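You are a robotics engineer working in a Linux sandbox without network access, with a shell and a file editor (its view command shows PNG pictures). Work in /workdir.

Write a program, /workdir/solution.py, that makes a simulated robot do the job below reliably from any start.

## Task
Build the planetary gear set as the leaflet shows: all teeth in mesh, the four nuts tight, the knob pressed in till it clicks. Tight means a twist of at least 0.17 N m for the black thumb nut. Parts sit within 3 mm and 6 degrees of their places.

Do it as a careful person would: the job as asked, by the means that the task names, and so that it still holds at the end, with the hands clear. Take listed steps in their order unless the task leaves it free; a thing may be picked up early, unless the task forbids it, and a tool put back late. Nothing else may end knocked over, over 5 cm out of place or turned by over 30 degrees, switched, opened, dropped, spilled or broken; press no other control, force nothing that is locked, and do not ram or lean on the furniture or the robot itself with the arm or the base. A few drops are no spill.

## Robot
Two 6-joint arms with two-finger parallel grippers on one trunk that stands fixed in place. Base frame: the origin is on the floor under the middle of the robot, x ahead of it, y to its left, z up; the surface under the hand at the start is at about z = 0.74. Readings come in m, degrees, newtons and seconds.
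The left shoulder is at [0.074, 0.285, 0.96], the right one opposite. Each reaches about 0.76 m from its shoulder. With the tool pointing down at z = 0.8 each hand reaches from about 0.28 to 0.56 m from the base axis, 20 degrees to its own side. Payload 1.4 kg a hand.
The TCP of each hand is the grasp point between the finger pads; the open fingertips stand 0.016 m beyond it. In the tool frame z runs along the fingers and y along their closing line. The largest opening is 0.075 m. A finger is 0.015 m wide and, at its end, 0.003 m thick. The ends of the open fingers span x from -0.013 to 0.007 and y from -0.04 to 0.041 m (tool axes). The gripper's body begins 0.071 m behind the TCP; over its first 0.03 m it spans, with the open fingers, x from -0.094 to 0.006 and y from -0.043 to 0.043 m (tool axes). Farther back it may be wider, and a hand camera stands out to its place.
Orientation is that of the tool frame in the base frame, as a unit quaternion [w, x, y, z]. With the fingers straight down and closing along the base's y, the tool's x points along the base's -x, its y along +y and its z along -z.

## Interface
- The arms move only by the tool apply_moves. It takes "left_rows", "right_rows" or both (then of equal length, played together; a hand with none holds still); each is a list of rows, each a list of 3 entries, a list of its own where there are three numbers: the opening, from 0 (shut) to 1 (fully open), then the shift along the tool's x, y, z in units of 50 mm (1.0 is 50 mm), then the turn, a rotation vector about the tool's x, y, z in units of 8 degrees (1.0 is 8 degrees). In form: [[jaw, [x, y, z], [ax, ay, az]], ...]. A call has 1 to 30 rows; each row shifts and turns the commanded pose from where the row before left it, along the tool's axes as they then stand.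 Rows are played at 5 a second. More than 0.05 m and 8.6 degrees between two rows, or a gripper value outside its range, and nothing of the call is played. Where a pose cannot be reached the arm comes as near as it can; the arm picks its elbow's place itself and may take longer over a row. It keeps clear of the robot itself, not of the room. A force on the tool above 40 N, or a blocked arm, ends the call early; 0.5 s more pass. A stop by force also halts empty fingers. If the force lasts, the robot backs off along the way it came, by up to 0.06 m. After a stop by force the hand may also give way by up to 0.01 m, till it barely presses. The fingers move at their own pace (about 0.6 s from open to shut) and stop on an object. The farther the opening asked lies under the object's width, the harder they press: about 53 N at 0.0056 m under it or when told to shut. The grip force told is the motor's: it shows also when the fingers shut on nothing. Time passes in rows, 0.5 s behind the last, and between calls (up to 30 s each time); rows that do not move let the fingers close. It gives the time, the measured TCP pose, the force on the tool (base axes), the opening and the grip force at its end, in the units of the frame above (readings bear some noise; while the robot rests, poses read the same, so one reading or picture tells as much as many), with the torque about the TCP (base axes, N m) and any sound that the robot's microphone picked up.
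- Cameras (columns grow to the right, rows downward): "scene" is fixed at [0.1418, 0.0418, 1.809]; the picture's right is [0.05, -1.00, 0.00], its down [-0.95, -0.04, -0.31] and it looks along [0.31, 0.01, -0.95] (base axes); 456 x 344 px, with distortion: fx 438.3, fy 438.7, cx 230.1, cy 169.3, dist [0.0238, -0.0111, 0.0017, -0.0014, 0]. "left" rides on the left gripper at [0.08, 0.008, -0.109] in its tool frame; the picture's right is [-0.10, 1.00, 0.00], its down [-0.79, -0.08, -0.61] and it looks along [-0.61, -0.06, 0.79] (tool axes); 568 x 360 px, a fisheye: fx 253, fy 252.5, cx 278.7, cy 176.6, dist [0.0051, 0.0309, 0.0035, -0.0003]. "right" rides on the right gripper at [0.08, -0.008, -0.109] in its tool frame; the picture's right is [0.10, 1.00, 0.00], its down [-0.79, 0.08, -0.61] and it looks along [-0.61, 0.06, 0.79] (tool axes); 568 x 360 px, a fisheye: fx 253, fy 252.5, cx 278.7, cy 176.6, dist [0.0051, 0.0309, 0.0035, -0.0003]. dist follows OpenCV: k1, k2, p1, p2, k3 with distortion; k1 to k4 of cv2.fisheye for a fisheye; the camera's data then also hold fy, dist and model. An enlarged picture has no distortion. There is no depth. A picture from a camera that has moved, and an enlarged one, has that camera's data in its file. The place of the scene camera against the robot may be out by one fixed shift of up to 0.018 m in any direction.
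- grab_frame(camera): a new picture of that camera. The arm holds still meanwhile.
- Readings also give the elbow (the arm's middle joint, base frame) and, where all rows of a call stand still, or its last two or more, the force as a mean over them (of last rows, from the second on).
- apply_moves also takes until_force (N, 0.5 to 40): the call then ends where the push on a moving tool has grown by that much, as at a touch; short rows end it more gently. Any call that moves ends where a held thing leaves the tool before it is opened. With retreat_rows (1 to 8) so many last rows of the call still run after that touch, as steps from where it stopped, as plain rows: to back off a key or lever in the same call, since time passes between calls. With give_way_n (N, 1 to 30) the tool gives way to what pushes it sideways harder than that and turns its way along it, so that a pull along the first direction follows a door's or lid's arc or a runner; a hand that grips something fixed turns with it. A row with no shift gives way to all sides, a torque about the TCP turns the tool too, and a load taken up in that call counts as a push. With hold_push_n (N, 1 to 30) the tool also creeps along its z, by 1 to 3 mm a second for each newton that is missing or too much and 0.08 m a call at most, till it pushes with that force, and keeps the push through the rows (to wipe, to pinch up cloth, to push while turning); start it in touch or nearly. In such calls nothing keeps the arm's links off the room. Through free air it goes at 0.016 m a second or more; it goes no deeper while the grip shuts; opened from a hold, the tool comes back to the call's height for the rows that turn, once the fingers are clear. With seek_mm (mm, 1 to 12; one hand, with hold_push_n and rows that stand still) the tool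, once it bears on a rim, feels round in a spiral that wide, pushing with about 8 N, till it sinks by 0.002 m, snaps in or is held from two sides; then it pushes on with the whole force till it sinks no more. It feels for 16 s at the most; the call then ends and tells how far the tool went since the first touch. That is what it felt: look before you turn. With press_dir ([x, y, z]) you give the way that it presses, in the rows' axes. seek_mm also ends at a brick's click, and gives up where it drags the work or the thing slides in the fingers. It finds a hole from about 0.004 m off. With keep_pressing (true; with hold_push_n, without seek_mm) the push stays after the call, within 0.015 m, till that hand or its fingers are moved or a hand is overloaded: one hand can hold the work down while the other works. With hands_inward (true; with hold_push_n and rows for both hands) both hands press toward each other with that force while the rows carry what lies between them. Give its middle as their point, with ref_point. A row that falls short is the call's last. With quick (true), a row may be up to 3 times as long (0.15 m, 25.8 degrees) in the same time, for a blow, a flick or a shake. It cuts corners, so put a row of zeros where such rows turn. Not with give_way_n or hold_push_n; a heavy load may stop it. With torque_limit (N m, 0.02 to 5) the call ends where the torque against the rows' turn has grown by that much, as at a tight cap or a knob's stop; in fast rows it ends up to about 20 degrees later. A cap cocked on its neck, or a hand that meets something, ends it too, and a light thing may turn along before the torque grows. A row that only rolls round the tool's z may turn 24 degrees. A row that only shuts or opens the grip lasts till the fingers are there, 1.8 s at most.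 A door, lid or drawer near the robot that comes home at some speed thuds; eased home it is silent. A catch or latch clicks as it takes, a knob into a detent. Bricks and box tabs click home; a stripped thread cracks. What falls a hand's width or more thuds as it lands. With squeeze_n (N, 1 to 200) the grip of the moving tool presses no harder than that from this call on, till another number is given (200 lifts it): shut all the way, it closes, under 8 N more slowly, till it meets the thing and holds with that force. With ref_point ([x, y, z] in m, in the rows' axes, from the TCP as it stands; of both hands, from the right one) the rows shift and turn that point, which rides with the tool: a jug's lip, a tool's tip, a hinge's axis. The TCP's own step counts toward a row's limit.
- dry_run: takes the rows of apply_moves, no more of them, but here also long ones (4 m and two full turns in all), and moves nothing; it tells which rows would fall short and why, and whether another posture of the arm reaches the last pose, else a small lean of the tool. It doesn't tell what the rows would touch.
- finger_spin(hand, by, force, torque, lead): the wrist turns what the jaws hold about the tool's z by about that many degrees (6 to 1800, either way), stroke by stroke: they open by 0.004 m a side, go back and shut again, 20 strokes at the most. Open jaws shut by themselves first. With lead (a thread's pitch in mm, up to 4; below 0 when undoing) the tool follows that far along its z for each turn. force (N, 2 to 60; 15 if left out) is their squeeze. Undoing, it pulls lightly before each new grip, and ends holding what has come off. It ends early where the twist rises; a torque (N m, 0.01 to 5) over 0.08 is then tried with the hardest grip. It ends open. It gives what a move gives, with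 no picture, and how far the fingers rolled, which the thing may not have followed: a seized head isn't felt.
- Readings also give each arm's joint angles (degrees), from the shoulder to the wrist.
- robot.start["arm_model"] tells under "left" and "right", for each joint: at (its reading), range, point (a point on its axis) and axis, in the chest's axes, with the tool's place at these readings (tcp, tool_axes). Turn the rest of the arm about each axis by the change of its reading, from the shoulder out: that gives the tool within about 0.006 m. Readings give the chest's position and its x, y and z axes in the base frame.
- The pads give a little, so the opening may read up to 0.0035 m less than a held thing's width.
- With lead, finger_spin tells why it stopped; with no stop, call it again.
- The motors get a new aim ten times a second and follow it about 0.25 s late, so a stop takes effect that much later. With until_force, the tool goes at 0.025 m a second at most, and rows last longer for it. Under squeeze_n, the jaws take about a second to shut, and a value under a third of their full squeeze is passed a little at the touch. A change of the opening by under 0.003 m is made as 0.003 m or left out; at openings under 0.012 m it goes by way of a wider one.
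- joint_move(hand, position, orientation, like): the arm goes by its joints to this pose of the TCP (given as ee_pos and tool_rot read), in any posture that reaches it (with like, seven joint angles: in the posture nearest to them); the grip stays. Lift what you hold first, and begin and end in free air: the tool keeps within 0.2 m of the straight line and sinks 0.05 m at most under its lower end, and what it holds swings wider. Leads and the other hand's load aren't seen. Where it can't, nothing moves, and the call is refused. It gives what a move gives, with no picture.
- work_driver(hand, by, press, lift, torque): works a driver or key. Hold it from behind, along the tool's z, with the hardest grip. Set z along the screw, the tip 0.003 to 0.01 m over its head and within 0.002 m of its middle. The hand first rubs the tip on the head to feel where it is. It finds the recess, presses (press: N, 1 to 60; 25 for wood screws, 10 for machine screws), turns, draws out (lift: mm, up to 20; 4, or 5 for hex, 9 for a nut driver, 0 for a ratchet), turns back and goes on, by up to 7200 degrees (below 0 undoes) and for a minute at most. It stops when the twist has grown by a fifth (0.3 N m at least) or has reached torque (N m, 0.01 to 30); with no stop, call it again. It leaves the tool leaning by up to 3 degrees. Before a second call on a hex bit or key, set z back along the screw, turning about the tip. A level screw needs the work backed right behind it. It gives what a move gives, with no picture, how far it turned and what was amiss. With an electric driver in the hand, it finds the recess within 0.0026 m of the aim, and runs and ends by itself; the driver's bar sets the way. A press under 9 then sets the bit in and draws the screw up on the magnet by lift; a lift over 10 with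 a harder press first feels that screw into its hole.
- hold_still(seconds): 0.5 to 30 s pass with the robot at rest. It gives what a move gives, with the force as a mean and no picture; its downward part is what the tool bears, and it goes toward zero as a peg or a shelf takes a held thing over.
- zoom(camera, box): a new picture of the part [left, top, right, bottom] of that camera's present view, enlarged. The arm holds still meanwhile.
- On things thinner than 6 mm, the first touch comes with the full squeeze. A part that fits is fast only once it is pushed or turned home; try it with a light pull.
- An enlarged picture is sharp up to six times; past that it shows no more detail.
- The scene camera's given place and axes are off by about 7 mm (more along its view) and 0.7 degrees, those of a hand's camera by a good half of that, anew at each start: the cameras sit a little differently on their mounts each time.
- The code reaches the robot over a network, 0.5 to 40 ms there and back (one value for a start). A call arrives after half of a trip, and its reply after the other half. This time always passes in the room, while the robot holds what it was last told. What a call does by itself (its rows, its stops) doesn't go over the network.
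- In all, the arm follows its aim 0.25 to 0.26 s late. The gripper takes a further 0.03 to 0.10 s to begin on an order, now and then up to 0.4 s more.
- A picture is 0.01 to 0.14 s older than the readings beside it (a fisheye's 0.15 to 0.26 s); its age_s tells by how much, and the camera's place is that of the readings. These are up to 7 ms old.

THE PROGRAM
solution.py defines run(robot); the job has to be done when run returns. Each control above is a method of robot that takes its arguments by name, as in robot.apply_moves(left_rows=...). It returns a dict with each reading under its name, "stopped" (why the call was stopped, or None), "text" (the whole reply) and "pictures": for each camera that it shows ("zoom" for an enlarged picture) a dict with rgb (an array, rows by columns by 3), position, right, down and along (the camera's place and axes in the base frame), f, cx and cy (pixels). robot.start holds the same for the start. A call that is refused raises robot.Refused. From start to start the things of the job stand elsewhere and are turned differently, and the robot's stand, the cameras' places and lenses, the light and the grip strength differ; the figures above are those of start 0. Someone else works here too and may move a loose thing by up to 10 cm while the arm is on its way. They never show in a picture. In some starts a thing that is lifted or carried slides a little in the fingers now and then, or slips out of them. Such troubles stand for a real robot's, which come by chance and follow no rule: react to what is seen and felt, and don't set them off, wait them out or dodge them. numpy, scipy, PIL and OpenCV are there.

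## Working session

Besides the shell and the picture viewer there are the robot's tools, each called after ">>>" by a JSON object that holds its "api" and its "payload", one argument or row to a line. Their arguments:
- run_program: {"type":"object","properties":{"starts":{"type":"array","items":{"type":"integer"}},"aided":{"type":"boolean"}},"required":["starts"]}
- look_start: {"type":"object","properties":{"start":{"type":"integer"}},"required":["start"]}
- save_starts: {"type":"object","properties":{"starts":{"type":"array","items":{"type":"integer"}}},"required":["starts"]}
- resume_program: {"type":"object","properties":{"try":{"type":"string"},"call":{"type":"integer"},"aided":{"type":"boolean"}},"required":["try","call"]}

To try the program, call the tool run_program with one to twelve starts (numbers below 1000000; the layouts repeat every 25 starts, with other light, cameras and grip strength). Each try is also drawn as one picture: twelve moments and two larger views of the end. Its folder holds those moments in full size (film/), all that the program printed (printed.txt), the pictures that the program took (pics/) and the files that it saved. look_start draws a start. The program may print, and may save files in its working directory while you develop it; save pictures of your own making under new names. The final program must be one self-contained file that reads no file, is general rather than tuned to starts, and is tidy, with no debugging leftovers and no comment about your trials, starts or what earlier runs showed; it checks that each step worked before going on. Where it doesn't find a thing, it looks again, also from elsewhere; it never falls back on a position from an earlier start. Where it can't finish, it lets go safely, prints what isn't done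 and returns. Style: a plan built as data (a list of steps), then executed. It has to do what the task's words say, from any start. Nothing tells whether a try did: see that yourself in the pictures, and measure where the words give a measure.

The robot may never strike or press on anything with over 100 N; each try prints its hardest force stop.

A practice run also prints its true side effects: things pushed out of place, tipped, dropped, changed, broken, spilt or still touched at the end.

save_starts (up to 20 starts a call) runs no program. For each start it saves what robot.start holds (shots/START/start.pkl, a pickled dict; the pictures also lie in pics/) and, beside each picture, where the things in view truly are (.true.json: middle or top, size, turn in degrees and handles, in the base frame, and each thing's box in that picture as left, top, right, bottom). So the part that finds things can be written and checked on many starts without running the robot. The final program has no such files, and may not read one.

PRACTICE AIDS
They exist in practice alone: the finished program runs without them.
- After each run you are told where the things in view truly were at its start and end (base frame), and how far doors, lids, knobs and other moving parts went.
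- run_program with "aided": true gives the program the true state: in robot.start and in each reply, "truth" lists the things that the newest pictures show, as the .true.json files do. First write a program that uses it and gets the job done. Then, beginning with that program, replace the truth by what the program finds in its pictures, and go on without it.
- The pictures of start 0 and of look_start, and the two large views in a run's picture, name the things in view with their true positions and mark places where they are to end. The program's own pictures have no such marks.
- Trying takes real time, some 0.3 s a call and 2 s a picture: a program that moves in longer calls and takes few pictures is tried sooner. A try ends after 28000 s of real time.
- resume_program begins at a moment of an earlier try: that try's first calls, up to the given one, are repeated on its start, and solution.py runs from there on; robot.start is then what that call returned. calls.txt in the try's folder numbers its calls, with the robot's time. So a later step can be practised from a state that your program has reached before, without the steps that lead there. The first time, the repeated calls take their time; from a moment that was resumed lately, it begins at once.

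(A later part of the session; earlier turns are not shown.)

View /workdir/tmp/m.png

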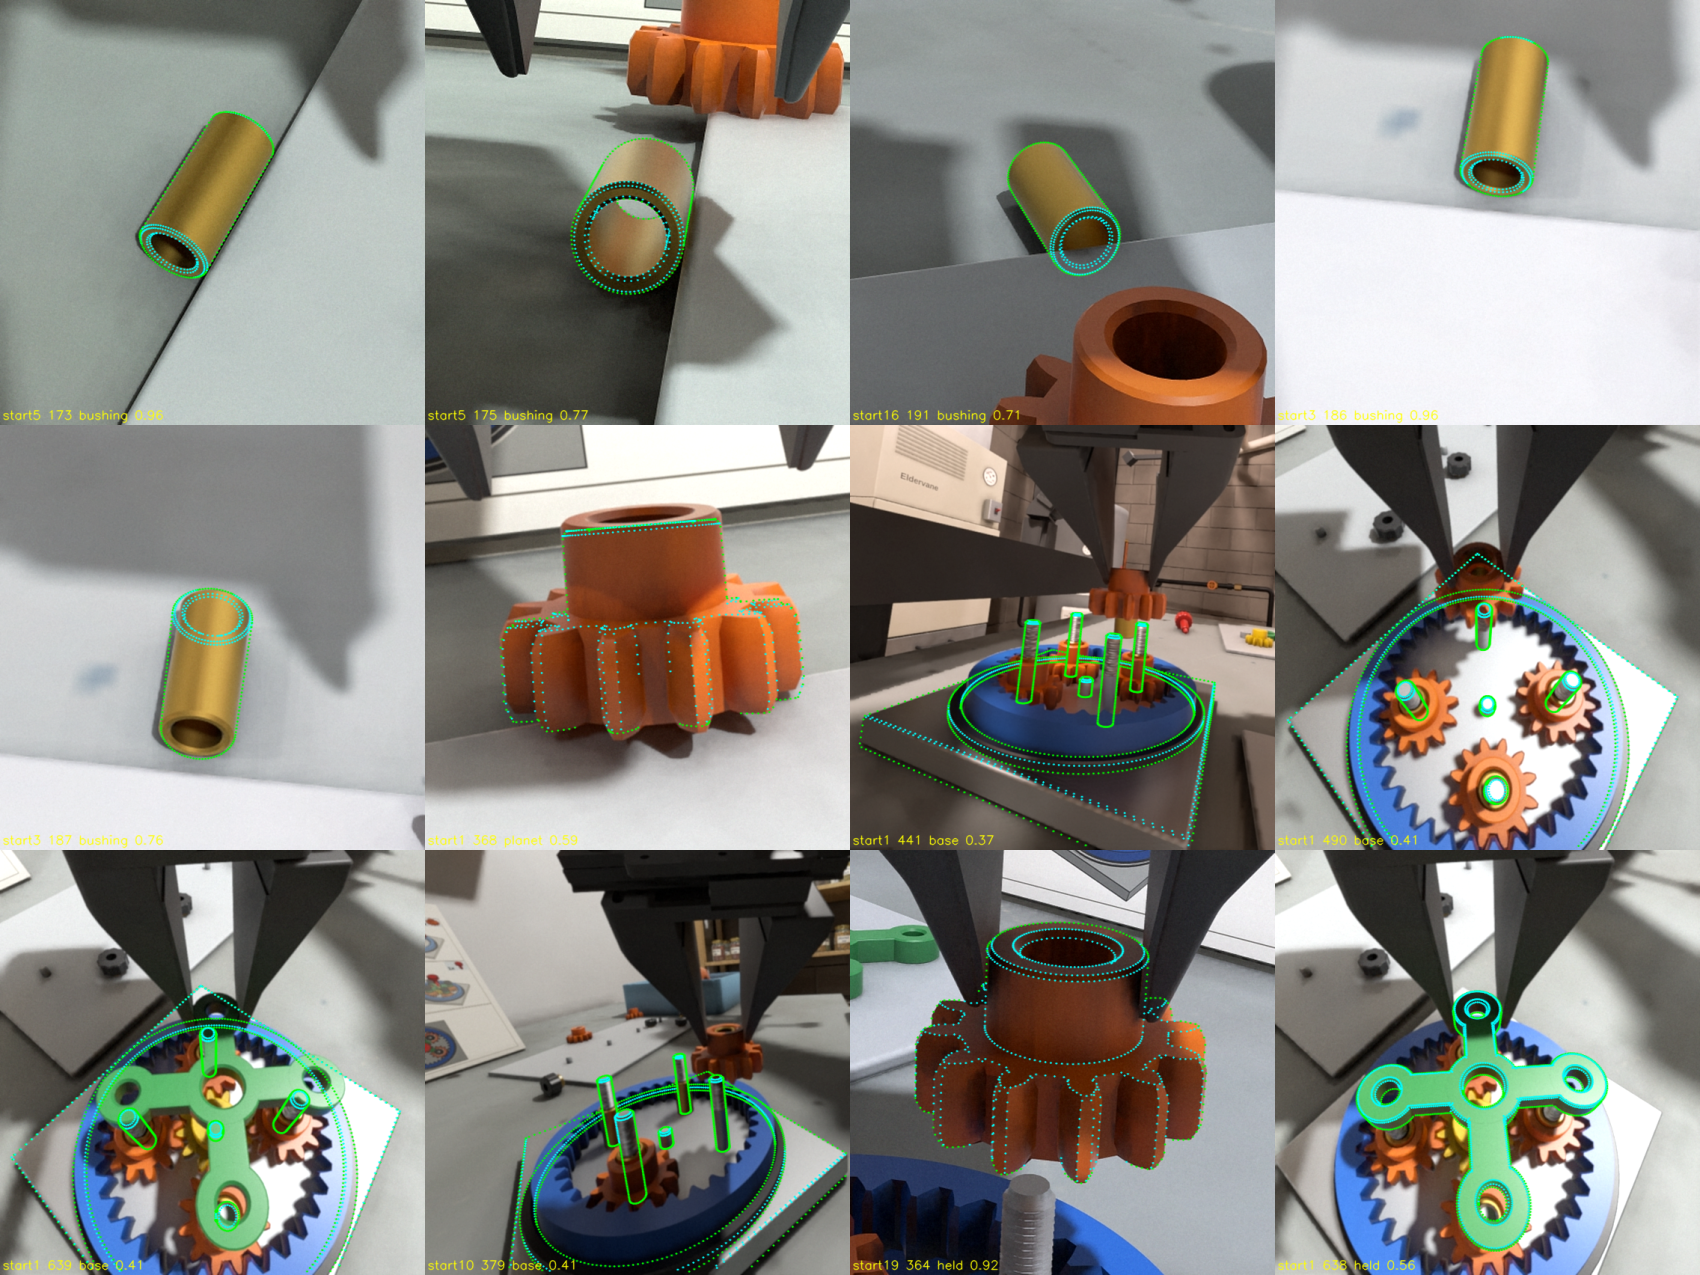

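```bash
cd /workdir && wc src/* && cat src/40_arm.py
```

```text
   120    401   3166 src/10_geometry.py
   232   1668  12359 src/20_shapes.py
   378   2709  21932 src/30_vision.py
   266   1816  14698 src/40_arm.py
   144    884   7289 src/50_bench.py
    53    345   2708 src/60_moves.py
   100    658   4831 src/65_grasps.py
   676   4255  37273 src/70_builder.py
     5     23    164 src/90_run.py
  1974  12759 104420 total
# ---------------------------------------------------------------- the arms

SHOULDERS = {"left": np.array([0.06, 0.3, 0.96]), "right": np.array([0.06, -0.3, 0.96])}
JOINT_LOW = np.array([-120, -70, 26, -82, -80, -110]) * DEG
JOINT_HIGH = np.array([120, 110, 165, 82, 80, 110]) * DEG
STIFFNESS = np.array([80.0, 80, 80, 10, 10, 10])
FRICTION = np.array([0.15, 0.7, 0.38, 0.25, 0.27, 0.3]) * DEG
BACKLASH = np.array([0.11, 0, 0, 0, 0.09, 0.1]) * DEG
DEAD_BAND = FRICTION + BACKLASH
RUN_UP_WAYS = np.array([1, 0, 0, 0, 1, 1])
MOST_SAG = 1.5 * DEG
FULL_OPENING = 75 * MM
POINTING_DOWN = np.diag([-1.0, 1.0, -1.0])


def links(side, angles):
    """The tool's pose, and a point and the axis of each joint."""
    first = pose(rz(angles[0]), SHOULDERS[side])
    second = first @ pose(ry(angles[1]), [0.02, 0, 0])
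    third = second @ pose(ry(angles[2] - np.pi / 2), [0, 0, 0.264])
    fourth = third @ pose(ry(angles[3]), [0.245, 0, 0.06])
    fifth = fourth @ pose(rz(-angles[4]), [0.074, 0, 0])
    tool = fifth @ pose(rx(angles[5])) @ pose(ry(np.pi / 2), [0.1663, 0, -0.044])
    points = np.array([frame[:3, 3] for frame in (first, second, third, fourth, fifth, fifth)])
    return tool, points, np.array([UP, second[:3, 1], third[:3, 1], fourth[:3, 1], -fifth[:3, 2], fifth[:3, 0]])


def joint_angles(side, tool):
    """The angles that give a tool pose; where it is too far, those of the stretched arm."""
    wrist = carry(tool, [-0.044, 0, -0.1663]) - SHOULDERS[side]
    turn = heading(wrist)
    axes = rz(-turn) @ tool[:3, :3]
    sway, pitch = -np.arcsin(np.clip(axes[1, 2], -1, 1)), np.arctan2(-axes[2, 2], axes[0, 2])
    out, up = np.hypot(*wrist[:2]) - 0.02 - 0.074 * np.cos(pitch), wrist[2] + 0.074 * np.sin(pitch)
    span, way = np.clip(np.hypot(out, up), 0.05, 0.5137), np.arctan2(out, up)
    lift = way - np.arccos((0.264 ** 2 + span ** 2 - 0.245 ** 2 - 0.06 ** 2) / (0.528 * span))
    forearm = np.arctan2(0.264 * np.cos(lift) - span * np.cos(way), span * np.sin(way) - 0.264 * np.sin(lift)) + np.arctan2(0.06, 0.245)
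    roll = (ry(pitch) @ rz(-sway)).T @ axes @ ry(-np.pi / 2)
    return np.array([turn, lift, forearm - lift + np.pi / 2, pitch - forearm, sway, np.arctan2(roll[2, 1], roll[1, 1])])


def joint_rates(side, angles, point):
    """How a point that rides with the tool shifts and turns with each joint."""
    _, points, axes = links(side, angles)
    return np.hstack([np.cross(axes, point - points), axes]).T


def aimed(position, facing=0.0, lean=0.0):
    """A tool pose that points down, with the camera behind it as seen along facing, and leans that way."""
    return pose(rz(facing) @ ry(-lean) @ POINTING_DOWN, position)


def camera_pose(picture):
    left, _, right = np.linalg.svd(np.array([picture["right"], picture["down"], picture["along"]]).T)
    return pose(left @ right, picture["position"])


class Arm:
    """One arm, driven in true poses: it allows for its joints' offsets and for their friction."""

    def __init__(self, robot, side):
        self.robot, self.side, self.sign = robot, side, 1 if side == "left" else -1
        self.offsets, self.sag, self.trend, self.lag, self.slack = np.zeros((5, 6))
        self.held, self.gains, self.in_step = None, np.ones(3), True
        self.take(robot.start)
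        self.opening = self.width
        self.command = self.aim = self.angles
        self.lens = robot.grab_frame(camera=side)["pictures"][side]
        self.given_mount = inverse(links(side, self.angles)[0]) @ camera_pose(self.lens)
        self.mount = self.finger_mount = self.given_mount

    def take(self, reply):
        """Notes a reply's readings; the rounded pose and joint angles together are finer than either."""
        w, x, y, z = reply[f"{self.side}_tool_rot"]
        read = pose(Rotation.from_quat([x, y, z, w]).as_matrix(), reply[f"{self.side}_ee_pos"])
        angles = (np.array(reply[f"{self.side}_joint angles"])[[0, 1, 3, 4, 5, 6]] - [0, 0, 0, 0, 90, 0]) * DEG
        angles *= [-self.sign, 1, 1, 1, -self.sign, -self.sign]
        tool = links(self.side, angles)[0]
        weights = np.repeat([1 / (0.06 * MM), 1 / (0.06 * DEG)], 3) * 0.03 * DEG
        rates = weights[:, None] * joint_rates(self.side, angles, tool[:3, 3])
        self.motors = angles + np.linalg.solve(rates.T @ rates + np.eye(6), rates.T @ (weights * difference(read, tool)))
        self.width, self.reply = reply[f"{self.side}_grip_width"], reply
        self.force, self.twist = np.array(reply[f"{self.side}_contact_force"]), reply[f"{self.side}_torque"][2]
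        self.heard = " ".join(line for line in reply.get("text", "").lower().splitlines() if line.startswith("heard"))
        return reply

    @property
    def angles(self):
        return self.motors - self.slack

    def tool_at(self, angles):
        return links(self.side, angles + self.offsets)[0]

    @property
    def tool(self):
        return self.tool_at(self.angles)

    @property
    def goal(self):
        return self.tool_at(self.aim)

    def solve(self, tool):
        """The joint readings for a pose, or for the nearest one that is within reach."""
        return np.clip(joint_angles(self.side, tool) - self.offsets, JOINT_LOW, JOINT_HIGH)

    def strain(self, tool):
        """How awkward a pose is for the arm; infinite where it is out of reach."""
        angles = self.solve(tool)
        leeway = np.minimum(angles - JOINT_LOW, JOINT_HIGH - angles).min()
        if leeway <= 0:
            return np.inf
        return max(0, 1 - leeway / (14 * DEG)) ** 2 + 0.5 * angles[4] ** 2 + 0.2 * angles[5] ** 2

    def play(self, commands, rest=0, **options):
        """Sends commanded joint angles as rows."""
        jaw = float(np.clip(self.opening / FULL_OPENING, 0, 1))
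        rows, here, way = [], links(self.side, self.command)[0], np.zeros(6)
        slack, motors = self.slack, self.motors
        for command in commands:
            lag, way = self.lag + command - self.command, way + np.abs(command - self.command)
            self.lag = np.clip(lag, -FRICTION, FRICTION)
            self.slack = np.clip(self.slack + lag - self.lag, -BACKLASH, BACKLASH)
            there = links(self.side, command)[0]
            step = inverse(here) @ there
            turn = rotvec(step[:3, :3])
            count = int(max(norm(step[:3, 3]) / 0.048, norm(turn) / (8.3 * DEG)) / (3 if options.get("quick") else 1)) + 1
            rows += [[jaw, (rot(turn * k / count).T @ step[:3, 3] / count / 0.05).tolist(), (turn / count / (8 * DEG)).tolist()]
                     for k in range(count)]
            here, self.command = there, command
        rows += [[jaw, [0, 0, 0], [0, 0, 0]]] * rest
        for first in range(0, len(rows), 30):
            reply = self.take(self.robot.apply_moves(**{f"{self.side}_rows": rows[first:first + 30]}, **options))
            if reply["stopped"] or "out of reach" in reply["text"]:
                self.rebase()
                return False
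        self.slack = np.where(way < 1.2 * DEG, np.clip(slack + self.motors - motors, -BACKLASH, BACKLASH), self.slack)
        return True

    def rebase(self):
        """After a stop or a move that the robot steered itself, goes on from where the arm is."""
        self.aim, self.command, self.trend, self.in_step = self.angles, self.angles + self.sag, np.zeros(6), False

    def get_in_step(self):
        """In free air, tells the robot the commanded pose outright."""
        self.aim, self.trend, self.sag = np.clip(self.aim, JOINT_LOW, JOINT_HIGH), np.zeros(6), np.clip(self.sag, -0.5 * DEG, 0.5 * DEG)
        self.command = self.aim + self.sag
        tool = links(self.side, self.command)[0]
        self.take(self.robot.joint_move(hand=self.side, position=tool[:3, 3].tolist(), like=list(self.reply[f"{self.side}_joint angles"]),
                                        orientation=np.roll(Rotation.from_matrix(tool[:3, :3]).as_quat(), 1).tolist()))
        self.in_step = True

    def learn_sag(self):
        """At rest in free air, what the joints lag beyond their friction is put down to sag."""
        lag = self.command - self.angles - self.sag
        beyond = lag - np.clip(lag, -1.2 * DEAD_BAND, 1.2 * DEAD_BAND)
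        self.sag = self.sag + 0.3 * beyond + 0.2 * (np.abs(self.trend) > 0.99) * (lag - DEAD_BAND * self.trend)

    def relax(self):
        """Takes the command back to where the arm is, so that it presses on nothing."""
        self.aim, self.trend = self.angles, np.zeros(6)
        return self.play([self.aim + self.sag])

    def lead(self, angles, push=(0, 0, 0)):
        """The command that brings the joints to these angles against their friction, with a push at the fingertips."""
        self.trend = np.clip(self.trend + (angles - self.aim) / (0.15 * DEG), -1, 1)
        self.aim = angles
        load = np.array(push) @ joint_rates(self.side, angles + self.offsets, carry(self.goal, UP * 0.02))[:3]
        return angles + self.sag + DEAD_BAND * self.trend + load / STIFFNESS

    def line(self, target, pace, push=(0, 0, 0)):
        start = self.goal
        turn = norm(rotvec(start[:3, :3].T @ target[:3, :3]))
        count = int(max(norm(target[:3, 3] - start[:3, 3]), turn * 0.27) / pace) + 1
        return [self.lead(self.solve(blend(start, target, (k + 1) / count)), push) for k in range(count)]

    def glide(self, *targets, pace=0.03, push=(0, 0, 0), rest=0, **options):
        """Moves in straight lines, by pace metres a row."""
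        return self.play([command for target in targets for command in self.line(target, pace, push)], rest, **options)

    def settle(self, target, point, tolerance, tries=3):
        """Brings a point of the tool to where the target pose has it, and returns by how much it is off.

        The arm comes slowly from a little above, so that each joint is dragged the same way and lags alike every time."""
        end = self.solve(target)
        run = end - self.solve(shifted(target, UP * 7 * MM))
        run = np.where(RUN_UP_WAYS == 0, np.sign(run), RUN_UP_WAYS) * np.maximum(np.abs(run), 0.6 * DEG)
        for attempt in range(tries + 1):
            miss = norm(difference(target, self.tool, point) * [1, 1, 0.5, 0.04, 0.04, 0.03])
            note("   settle", gap6(difference(target, self.tool, point)))  #dev
            if miss < tolerance * (1 + 0.2 * attempt) or attempt == tries:
                self.sag, self.aim = np.clip(self.sag + self.aim - end, -MOST_SAG, MOST_SAG), end
                return miss
            if attempt:
                self.sag = np.clip(self.sag + 0.55 * (end - self.angles), -MOST_SAG, MOST_SAG)
            back = np.linspace(self.aim, end - run, int(norm(self.goal[:3, 3] - self.tool_at(end - run)[:3, 3]) / (3 * MM)) + 3)
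            if not self.play([self.lead(angles) for angles in (*back[1:], *(end - run * np.linspace(1, 0, 16)[:, None] ** 1.3))], rest=1):
                return np.inf

    def set_opening(self, opening, rest=1, **options):
        self.opening = opening
        return self.play([], rest, **options)

    def view(self, picture):
        angles = joint_angles(self.side, camera_pose(picture) @ inverse(self.given_mount)) - self.slack
        return View(picture, self.tool_at(angles) @ self.mount, self.gains, angles)

    def glance(self):
        return self.view(self.robot.grab_frame(camera=self.side)["pictures"][self.side])

    def zoom(self, points, margin=1.2):
        """An enlarged picture of the place where these points are, or None if that is out of view."""
        pixels = View(self.lens, self.tool @ self.mount).project(points)
        low, high, bounds = pixels.min(0), pixels.max(0), np.array(self.lens["rgb"].shape[1::-1])
        half = np.clip((high - low).max() * margin / 2, 40, bounds.min() / 2)
        if ((low + high) / 2 < 0).any() or ((low + high) / 2 > bounds).any():
            return None
        middle = np.clip((low + high) / 2, half, bounds - half)
        box = np.r_[middle - half, middle + half].round().astype(int).tolist()
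        return self.view(self.robot.zoom(camera=self.side, box=box)["pictures"]["zoom"])

    def has_lost(self):
        """Whether the fingers have closed farther than the held part allows."""
        return self.width < (HOLDS[self.held.shape].width - 4.5) * MM

    def fingers(self):
        return finger_shape(round(self.width, 4)), self.tool

    def in_view(self):
        """What the hand itself puts before its camera."""
        return [self.fingers()] + ([(self.held.shape, self.tool @ self.held.frame)] if self.held else [])

    def find_fingers(self, view):
        """Corrects the camera's place on the hand from a picture of the open fingers."""
        tool = view.frame @ inverse(self.mount)
        fits = [fit_shape([view], finger_shape(round(self.width, 4)), shifted(tool, view.frame[:3, 2] * depth), (), (9, 6, 4, 2, 1, 0.6),
                          10 * MM, 0.4 * DEG) for depth in (-14 * MM, 0, 14 * MM)]
        best = max(fits, key=Fit.merit)
        if best.score > 0.5:
            self.mount = self.finger_mount = inverse(best.frame) @ view.frame
        return best.score > 0.5


def calibrate(arms, sightings):
    """Finds the joints' offsets and the cameras' mounts that make all sightings of the level base agree.

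    A sighting is (arm, joint angles, the base in the camera's frame, the number of the place where it stood).
    """
    spread = np.r_[np.array([1, 1, 1.2, 1.5, 2.5, 4]) * DEG, [0.5 * MM] * 3, [0.4 * DEG] * 3]
    noise = np.array([0.5 * MM, 0.6 * MM, 0.6 * MM, 0.15 * DEG, 0.15 * DEG, 0.2 * DEG])
    places = {place: arm.tool_at(angles) @ arm.mount @ seen for arm, angles, seen, place in sightings}

    def misses(values):
        for arm, own in zip(arms, values[:12 * len(arms)].reshape(-1, 12) * spread):
            arm.offsets, arm.mount = own[:6], shifted(turned(arm.finger_mount, rot(own[9:]), UP * 16 * MM), own[6:9])
        level = {place: pose(rz(spin(frame) + turn * DEG), np.r_[frame[:2, 3] + np.array([x, y]) * MM, TABLE])
                 for (place, frame), (x, y, turn) in zip(places.items(), values[12 * len(arms):].reshape(-1, 3))}
        gaps = [difference(arm.tool_at(angles) @ arm.mount @ seen, level[place]) for arm, angles, seen, place in sightings]
        gaps = np.array(gaps)
        gaps[:, 5] = wrap(gaps[:, 5], BASE.period)
        return np.r_[(gaps / noise).ravel(), values[:12 * len(arms)]]

    start = np.r_[np.ravel([np.r_[arm.offsets / spread[:6], np.zeros(6)] for arm in arms]), np.zeros(3 * len(places))]
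    rough = least_squares(misses, start, loss="soft_l1", f_scale=3, max_nfev=8).x
    return misses(least_squares(misses, rough, loss="cauchy", f_scale=2, max_nfev=12).x)[:6 * len(sightings)].reshape(-1, 6) * noise
```

```bash
cd /workdir && cat src/10_geometry.py src/20_shapes.py
```

```text
"""Builds the planetary gear set of the leaflet with two soft arms and their hand cameras.

Every part is found by its colour, measured by fitting a solid model to enlarged
pictures, carried to the base, lined up there by sight and seated by touch.
"""
from copy import copy
from dataclasses import dataclass, field
from functools import cached_property, lru_cache
from itertools import combinations, compress, product

import cv2
import numpy as np
from scipy.ndimage import maximum_filter1d
from scipy.optimize import least_squares
from scipy.spatial.transform import Rotation

DEG = np.pi / 180
MM = 1e-3
UP = np.array([0.0, 0.0, 1.0])
TABLE = 0.74


# ---------------------------------------------------------------- geometry

def rot(vector):
    return cv2.Rodrigues(np.array(vector, float).reshape(3))[0]


def rotvec(matrix):
    return Rotation.from_matrix(matrix).as_rotvec()


def rx(angle):
    c, s = np.cos(angle), np.sin(angle)
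    return np.array([[1, 0, 0], [0, c, -s], [0, s, c]])


def ry(angle):
    c, s = np.cos(angle), np.sin(angle)
    return np.array([[c, 0, s], [0, 1, 0], [-s, 0, c]])


def rz(angle):
    c, s = np.cos(angle), np.sin(angle)
    return np.array([[c, -s, 0], [s, c, 0], [0, 0, 1]])


def pose(rotation=np.eye(3), position=(0, 0, 0)):
    out = np.eye(4)
    out[:3, :3], out[:3, 3] = rotation, position
    return out


def inverse(frame):
    return pose(frame[:3, :3].T, -frame[:3, :3].T @ frame[:3, 3])


def carry(frame, points):
    return np.asarray(points) @ frame[:3, :3].T + frame[:3, 3]


def shifted(frame, offset):
    return pose(frame[:3, :3], frame[:3, 3] + offset)


def turned(frame, rotation, pivot):
    return pose(rotation @ frame[:3, :3], pivot + rotation @ (frame[:3, 3] - pivot))


def blend(first, second, share):
    turn = rotvec(second[:3, :3] @ first[:3, :3].T)
    return pose(rot(turn * share) @ first[:3, :3], first[:3, 3] + share * (second[:3, 3] - first[:3, 3]))


def difference(first, second, point=(0, 0, 0)):
    """The shift of a point of the second frame, and the turn, that take it to the first."""
    return np.r_[carry(first, point) - carry(second, point), rotvec(first[:3, :3] @ second[:3, :3].T)]


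def norm(vectors):
    return np.linalg.norm(vectors, axis=-1)


def unit(vectors):
    return vectors / np.maximum(norm(vectors), 1e-12)[..., None]


def angle_between(first, second):
    return float(np.arccos(np.clip(unit(first) @ unit(second), -1, 1)))


def swing(first, second):
    """The least rotation that takes one direction into another."""
    axis = np.cross(first, second)
    if norm(axis) < 1e-9:
        axis = np.cross(first, [0.6, 0.8, 0.1])
    return rot(unit(axis) * angle_between(first, second))


def heading(vector):
    return float(np.arctan2(vector[1], vector[0]))


def flat(angle):
    return np.array([np.cos(angle), np.sin(angle), 0.0])


def wrap(angle, period=2 * np.pi):
    return (angle + period / 2) % period - period / 2


def tilt(frame):
    return angle_between(frame[:3, 2], UP)


def spin(frame):
    """The turn of a part about its own axis, once it is stood upright."""
    return heading(swing(frame[:3, 2], UP) @ frame[:3, 0])


# ---------------------------------------------------------------- solid models (sizes in mm)

def circle(radius, count):
    angles = np.arange(count) * 2 * np.pi / count
    return np.c_[np.cos(angles), np.sin(angles)] * np.reshape(radius, (-1, 1))


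def lobed(radius, depth, lobes, count):
    return circle(radius - depth / 2 * (1 - np.cos(np.arange(count) * 2 * np.pi * lobes / count)), count)


def toothed(flank, teeth, narrow=0.0, inset=0.0):
    """An outline with a tooth on the x axis; flank lists (radius, half width) from the inside out."""
    radii, widths = np.array(flank, float).T
    half = np.arcsin((widths - narrow) / radii)
    radii = radii - inset * np.linspace(0, 1, len(radii))
    angles = (np.r_[-half, half[::-1]] + np.arange(teeth)[:, None] * 2 * np.pi / teeth).ravel()
    return np.c_[np.cos(angles), np.sin(angles)] * np.tile(np.r_[radii, radii[::-1]], teeth)[:, None]


def oblong(half_x, half_y, count=32):
    corners = np.array([[1, -1], [1, 1], [-1, 1], [-1, -1], [1, -1]]) * [half_x, half_y]
    return np.vstack([np.linspace(a, b, count // 4, endpoint=False) for a, b in zip(corners, corners[1:])])


def thinned(points, spacing):
    return points[np.unique(np.round(points / spacing) @ [1, 1e4, 1e8], return_index=True)[1]]


class Piece:
    """A solid between an outer and an inner stack of outlines, each given as (height, outline or radius)."""

    def __init__(self, colour, outer, inner=None, count=32, at=(0, 0), edges=True):
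        self.colour, self.at = colour, np.array([at[0], at[1], 0.0]) * MM
        solid, inner = inner is None, inner or [(outer[0][0], 0.01), (outer[-1][0], 0.01)]
        stacks = [[(z, circle(r, count) if np.isscalar(r) else r) for z, r in s] for s in (outer, inner)]
        self.low, self.high = outer[0][0] * MM, outer[-1][0] * MM
        self.radius = max(norm(outline).max() for _, outline in stacks[0]) * MM
        self.outer, self.inner = (self.tabulate(stack) for stack in stacks)
        self.inner -= solid
        loop = stacks[0] + stacks[1][::-1]
        self.mesh = np.array([np.c_[outline, np.full(len(outline), z)] for z, outline in loop]) * MM + self.at
        self.edges = self.trace() if edges else None

    def tabulate(self, stack):
        heights = np.array([z for z, _ in stack]) + np.arange(len(stack)) * 1e-6
        table = []
        for z in (self.low + (np.arange(48) + 0.5) / 48 * (self.high - self.low)) / MM:
            k = np.clip(np.searchsorted(heights, z), 1, len(stack) - 1)
            share = (z - heights[k - 1]) / (heights[k] - heights[k - 1])
            line = stack[k - 1][1] * (1 - share) + stack[k][1] * share
            table.append(np.interp((np.arange(720) + 0.5) * np.pi / 360 - np.pi, np.arctan2(line[:, 1], line[:, 0]),
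                                   norm(line), period=2 * np.pi))
        return np.array(table) * MM

    def trace(self):
        """Sample points on the mesh edges, with tangent, both face normals and the length they stand for."""
        here = self.mesh
        beside, above = np.roll(here, -1, 1), np.roll(here, -1, 0)
        faces = unit(np.cross(beside - above, np.roll(above, -1, 1) - here))
        start = np.vstack([here.reshape(-1, 3)] * 2)
        end = np.vstack([beside.reshape(-1, 3), above.reshape(-1, 3)])
        first = np.vstack([faces.reshape(-1, 3)] * 2)
        second = np.vstack([np.roll(faces, 1, 0).reshape(-1, 3), np.roll(faces, 1, 1).reshape(-1, 3)])
        length = norm(end - start)
        keep = (length > 0.05 * MM) & ((first * second).sum(1) < 0.9999) & (norm((end - self.at)[:, :2]) > 0.1 * MM)
        parts = np.where(keep, np.ceil(length / (0.7 * MM + self.radius / 40)), 0).astype(int)
        index = np.repeat(np.arange(len(start)), parts)
        share = (np.arange(len(index)) - np.repeat(np.cumsum(parts) - parts, parts) + 0.5) / parts[index]
        along = (end - start)[index]
        return (start[index] + along * share[:, None], unit(along), first[index], second[index],
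                length[index] / parts[index])

    def join(self, others):
        """Drops the edges that lie flush with other pieces or inside them."""
        points, _, first, second, _ = self.edges
        filled = sum(np.any([other.gap(points + 0.3 * MM * way) < 0 for other in others], 0)
                     for way in (first - second, second - first, first + second))
        self.edges = tuple(column[filled % 2 == 0] for column in self.edges)

    def skin(self, spacing):
        """Points all over the surface, no farther apart than the spacing."""
        points = []
        for low, high in zip(self.mesh, np.roll(self.mesh, -1, 0)):
            rungs = np.linspace(low, high, int(norm(high - low).max() / spacing) + 2)
            beside = np.roll(rungs, -1, 1)
            points.append(np.linspace(rungs, beside, int(norm(beside - rungs).max() / spacing) + 1, False).reshape(-1, 3))
        return thinned(np.vstack(points), spacing * 0.6)

    def gap(self, points):
        """About how far each point is from the piece; below 0 it is inside."""
        local = points - self.at
        row = np.clip(((local[..., 2] - self.low) / (self.high - self.low) * 48).astype(int), 0, 47)
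        column = ((np.arctan2(local[..., 1], local[..., 0]) + np.pi) * 360 / np.pi).astype(int) % 720
        radius = np.hypot(local[..., 0], local[..., 1])
        return np.maximum(np.maximum(radius - self.outer[row, column], self.inner[row, column] - radius),
                          np.maximum(self.low - local[..., 2], local[..., 2] - self.high))

    def hit(self, eye, rays):
        """How far each ray goes until it meets the piece."""
        start = eye - self.at
        square = (rays[:, :2] ** 2).sum(1) + 1e-12
        middle = -(rays[:, :2] @ start[:2]) / square
        half = np.sqrt(np.maximum(middle ** 2 - (start[:2] @ start[:2] - self.radius ** 2) / square, 0))
        slab = (np.array([[self.low], [self.high]]) - start[2]) / (rays[:, 2] + 1e-12)
        near = np.maximum(np.maximum(middle - half, slab.min(0)), 0)
        far = np.minimum(middle + half, slab.max(0))
        distance = np.full(len(rays), np.inf)
        some = np.flatnonzero(far > near)
        if len(some):
            steps = near[some, None] + (far - near)[some, None] * (np.arange(20) + 0.3) / 20
            inside = self.gap(eye + rays[some, None] * steps[..., None]) < 0
            distance[some] = np.where(inside, steps, np.inf).min(1)
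        return distance


@dataclass(eq=False)
class Shape:
    """A part's model. Its frame has z along the axis and the origin in the underside."""
    name: str
    colour: str
    pieces: list
    period: float = 0.0
    riders: tuple = ()

    def __post_init__(self):
        points = np.vstack([piece.mesh.reshape(-1, 3) for piece in self.pieces])
        self.height, self.radius = points[:, 2].max(), norm(points[:, :2]).max()
        self.middle = UP * self.height / 2
        self.size = np.hypot(2 * self.radius, self.height)
        self.points = thinned(points, self.size / 16)
        for piece in self.pieces:
            others = [other for other in self.pieces if other is not piece and other.colour == piece.colour]
            if others and piece.edges:
                piece.join(others)

    @cached_property
    def skin(self):
        return np.vstack([piece.skin(1.2 * MM) for piece in self.pieces])

    def carrying(self, riders):
        """This model with others, given as (shape, frame), fixed to it."""
        loaded = copy(self)
        loaded.riders = riders
        return loaded


def post(low, high, radius, foot=0.0, head=0.0):
    """A round stack of outlines whose radius is less by foot and by head at its ends."""
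    stack = [(low, radius - foot), (low + abs(foot), radius), (high - abs(head), radius), (high, radius - head)]
    return list(dict.fromkeys(stack))


def fluted(low, high, radius, depth, lobes, bevel):
    full, end = lobed(radius, depth, lobes, 6 * lobes), lobed(radius - bevel, depth, lobes, 6 * lobes)
    return [(low, end), (low + bevel, full), (high - bevel, full), (high, end)]


def gear_shape(name, colour, bore):
    flank = [(14.75, 1.9), (17.37, 2.3), (18.9, 1.7), (20.4, 0.87)]
    full, ridge = toothed(flank, 12), toothed(flank, 12, 0.4, 0.95)
    mouth, hole = (toothed([(r, r * share) for share in (0.22, 0.16, 0.1, 0.04)], 12) for r in (bore + 1, bore))
    return Shape(name, colour, [Piece(colour, [(0, ridge), (1.95, full), (10.05, full), (12, ridge)], [(0, mouth), (1, hole), (12, hole)]),
                                Piece(colour, post(12, 24, 11, 0, 0.6), post(12, 24, bore, 0, -1), 48)], 30 * DEG)


def ring_shape():
    """The ring has a gap between two teeth on its x axis."""
    full, ridge = toothed([(51.5, 3.4), (57.0, 0.85)], 36), toothed([(52.4, 4.0), (57.0, 1.45)], 36)
    wall = [(z, toothed([(r, r * 0.0654), (r, r * 0.0218)], 36)) for z, r in post(0, 16, 66, 0.5, 0.5)]
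    return Shape("ring", "blue", [Piece("blue", wall, [(0, ridge), (1.9, full), (14.1, full), (16, ridge)])], 10 * DEG)


def bridge_shape():
    spots = [36 * flat(k * np.pi / 2)[:2] for k in range(4)]
    eyes = [Piece("green", post(0, 10, 11, 0.6, 0.6), post(0, 10, 4.5, -1, -1), at=spot) for spot in spots]
    arms = [Piece("green", [(z, oblong(*(size + r))) for z, r in post(0, 10, 0, 0.6, 0.6)], at=spot * 0.55)
            for spot, size in zip(spots, np.array([(8.5, 6.5), (6.5, 8.5)] * 2))]
    return Shape("bridge", "green", [Piece("green", post(0, 10, 14.5, 0.6, 0.6), post(0, 10, 8, -1, -1))] + eyes + arms, 90 * DEG)


def base_shape():
    plate = [(0, oblong(75, 75, 64)), (PLATE - 0.5, oblong(75, 75, 64)), (PLATE, oblong(74.5, 74.5, 64))]
    rim = Piece("black", post(PLATE, PLATE + 2.9, 72.6), post(PLATE, PLATE + 2.9, 67.2), 120)
    studs = [Piece("steel", post(PLATE, STUD_TOP, 4, 0, 1), count=24, at=spot / MM) for spot in STUDS]
    return Shape("base", "black", [Piece("grey", plate, count=64), rim, Piece("steel", post(PLATE, PLATE + 10, 4, 0, 1), count=24)] + studs,
                 90 * DEG)


@lru_cache
def finger_shape(width):
    """Both fingers in the tool's frame."""
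    sections = [(-56, 5, -80, 24), (-29, 4.7, -38.8, 13.5), (-10, 6.2, -26.3, 5.9), (7, 5.3, -15.2, 3.9),
                (14.5, 5.2, -7.6, 2.55), (16, 3.5, -6.3, 1.8)]
    pieces = []
    for side in (1, -1):
        stack = [(z, oblong((front - back) / 2, thick / 2, 48) + [(front + back) / 2, side * (thick / 2 - 0.9)])
                 for z, front, back, thick in sections]
        for part, edges in ((stack[:2], False), (stack[1:3], True), (stack[2:], True)):
            pieces.append(Piece("dark", part, count=48, at=(0, side * (width / MM / 2 + 0.9)), edges=edges))
    shape = Shape("fingers", "dark", pieces)
    shape.middle = UP * 16 * MM
    return shape


def block(low, high, spacing):
    axes = [np.linspace(a, b, int((b - a) / spacing) + 2) for a, b in zip(low, high)]
    points = np.stack(np.meshgrid(*axes), -1).reshape(-1, 3)
    return points[((points == low) | (points == high)).any(1)] * MM


FINGER_SKIN = np.vstack([piece.skin(spacing * MM) for piece, spacing in zip(finger_shape(0).pieces, (9, 6, 3))])
BODY_SKIN = np.vstack([block((-94, -50, -130), (6, 50, -71), 12), block((66, -20, -130), (94, 20, -100), 8)])


def hand_skin(*widths):
    """Points on the gripper and its camera, in the tool's frame, with the fingers at each of these openings."""
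    return np.vstack([BODY_SKIN] + [(FINGER_SKIN + [0, width / 2, 0]) * [1, side, 1] for width in widths for side in (1, -1)])


PLATE, STUD_TOP = 14, 59
STUDS = [36 * MM * flat((k + 0.5) * np.pi / 2) for k in range(4)]
BASE, RING, BRIDGE = base_shape(), ring_shape(), bridge_shape()
PLANET, SUN = gear_shape("planet", "orange", 6.5), gear_shape("sun", "yellow", 4.3)
STUD = Shape("stud", "steel", [Piece("steel", post(0, STUD_TOP, 4, 0, 1))])
BUSHING = Shape("bushing", "brass", [Piece("brass", post(0, 26, 6.17, 0.35, 0.35), post(0, 26, 4.3, -0.35, -0.35), 40)])
NUT = Shape("nut", "slate", [Piece("slate", fluted(4, 15, 12, 1.07, 10, 1.05), post(4, 15, 4.3), 60),
                             Piece("brass", post(0, 4, 8, 0.7), post(0, 4, 4.3, -0.7))], 36 * DEG)
KNOB = Shape("knob", "red", [Piece("red", fluted(41.3, 56.4, 17, 0.95, 14, 1.6), count=84),
                             Piece("red", post(0, 10, 3.8, 1.3) + post(10, 41.3, 6.9, 1))], 2 * np.pi / 14)
```

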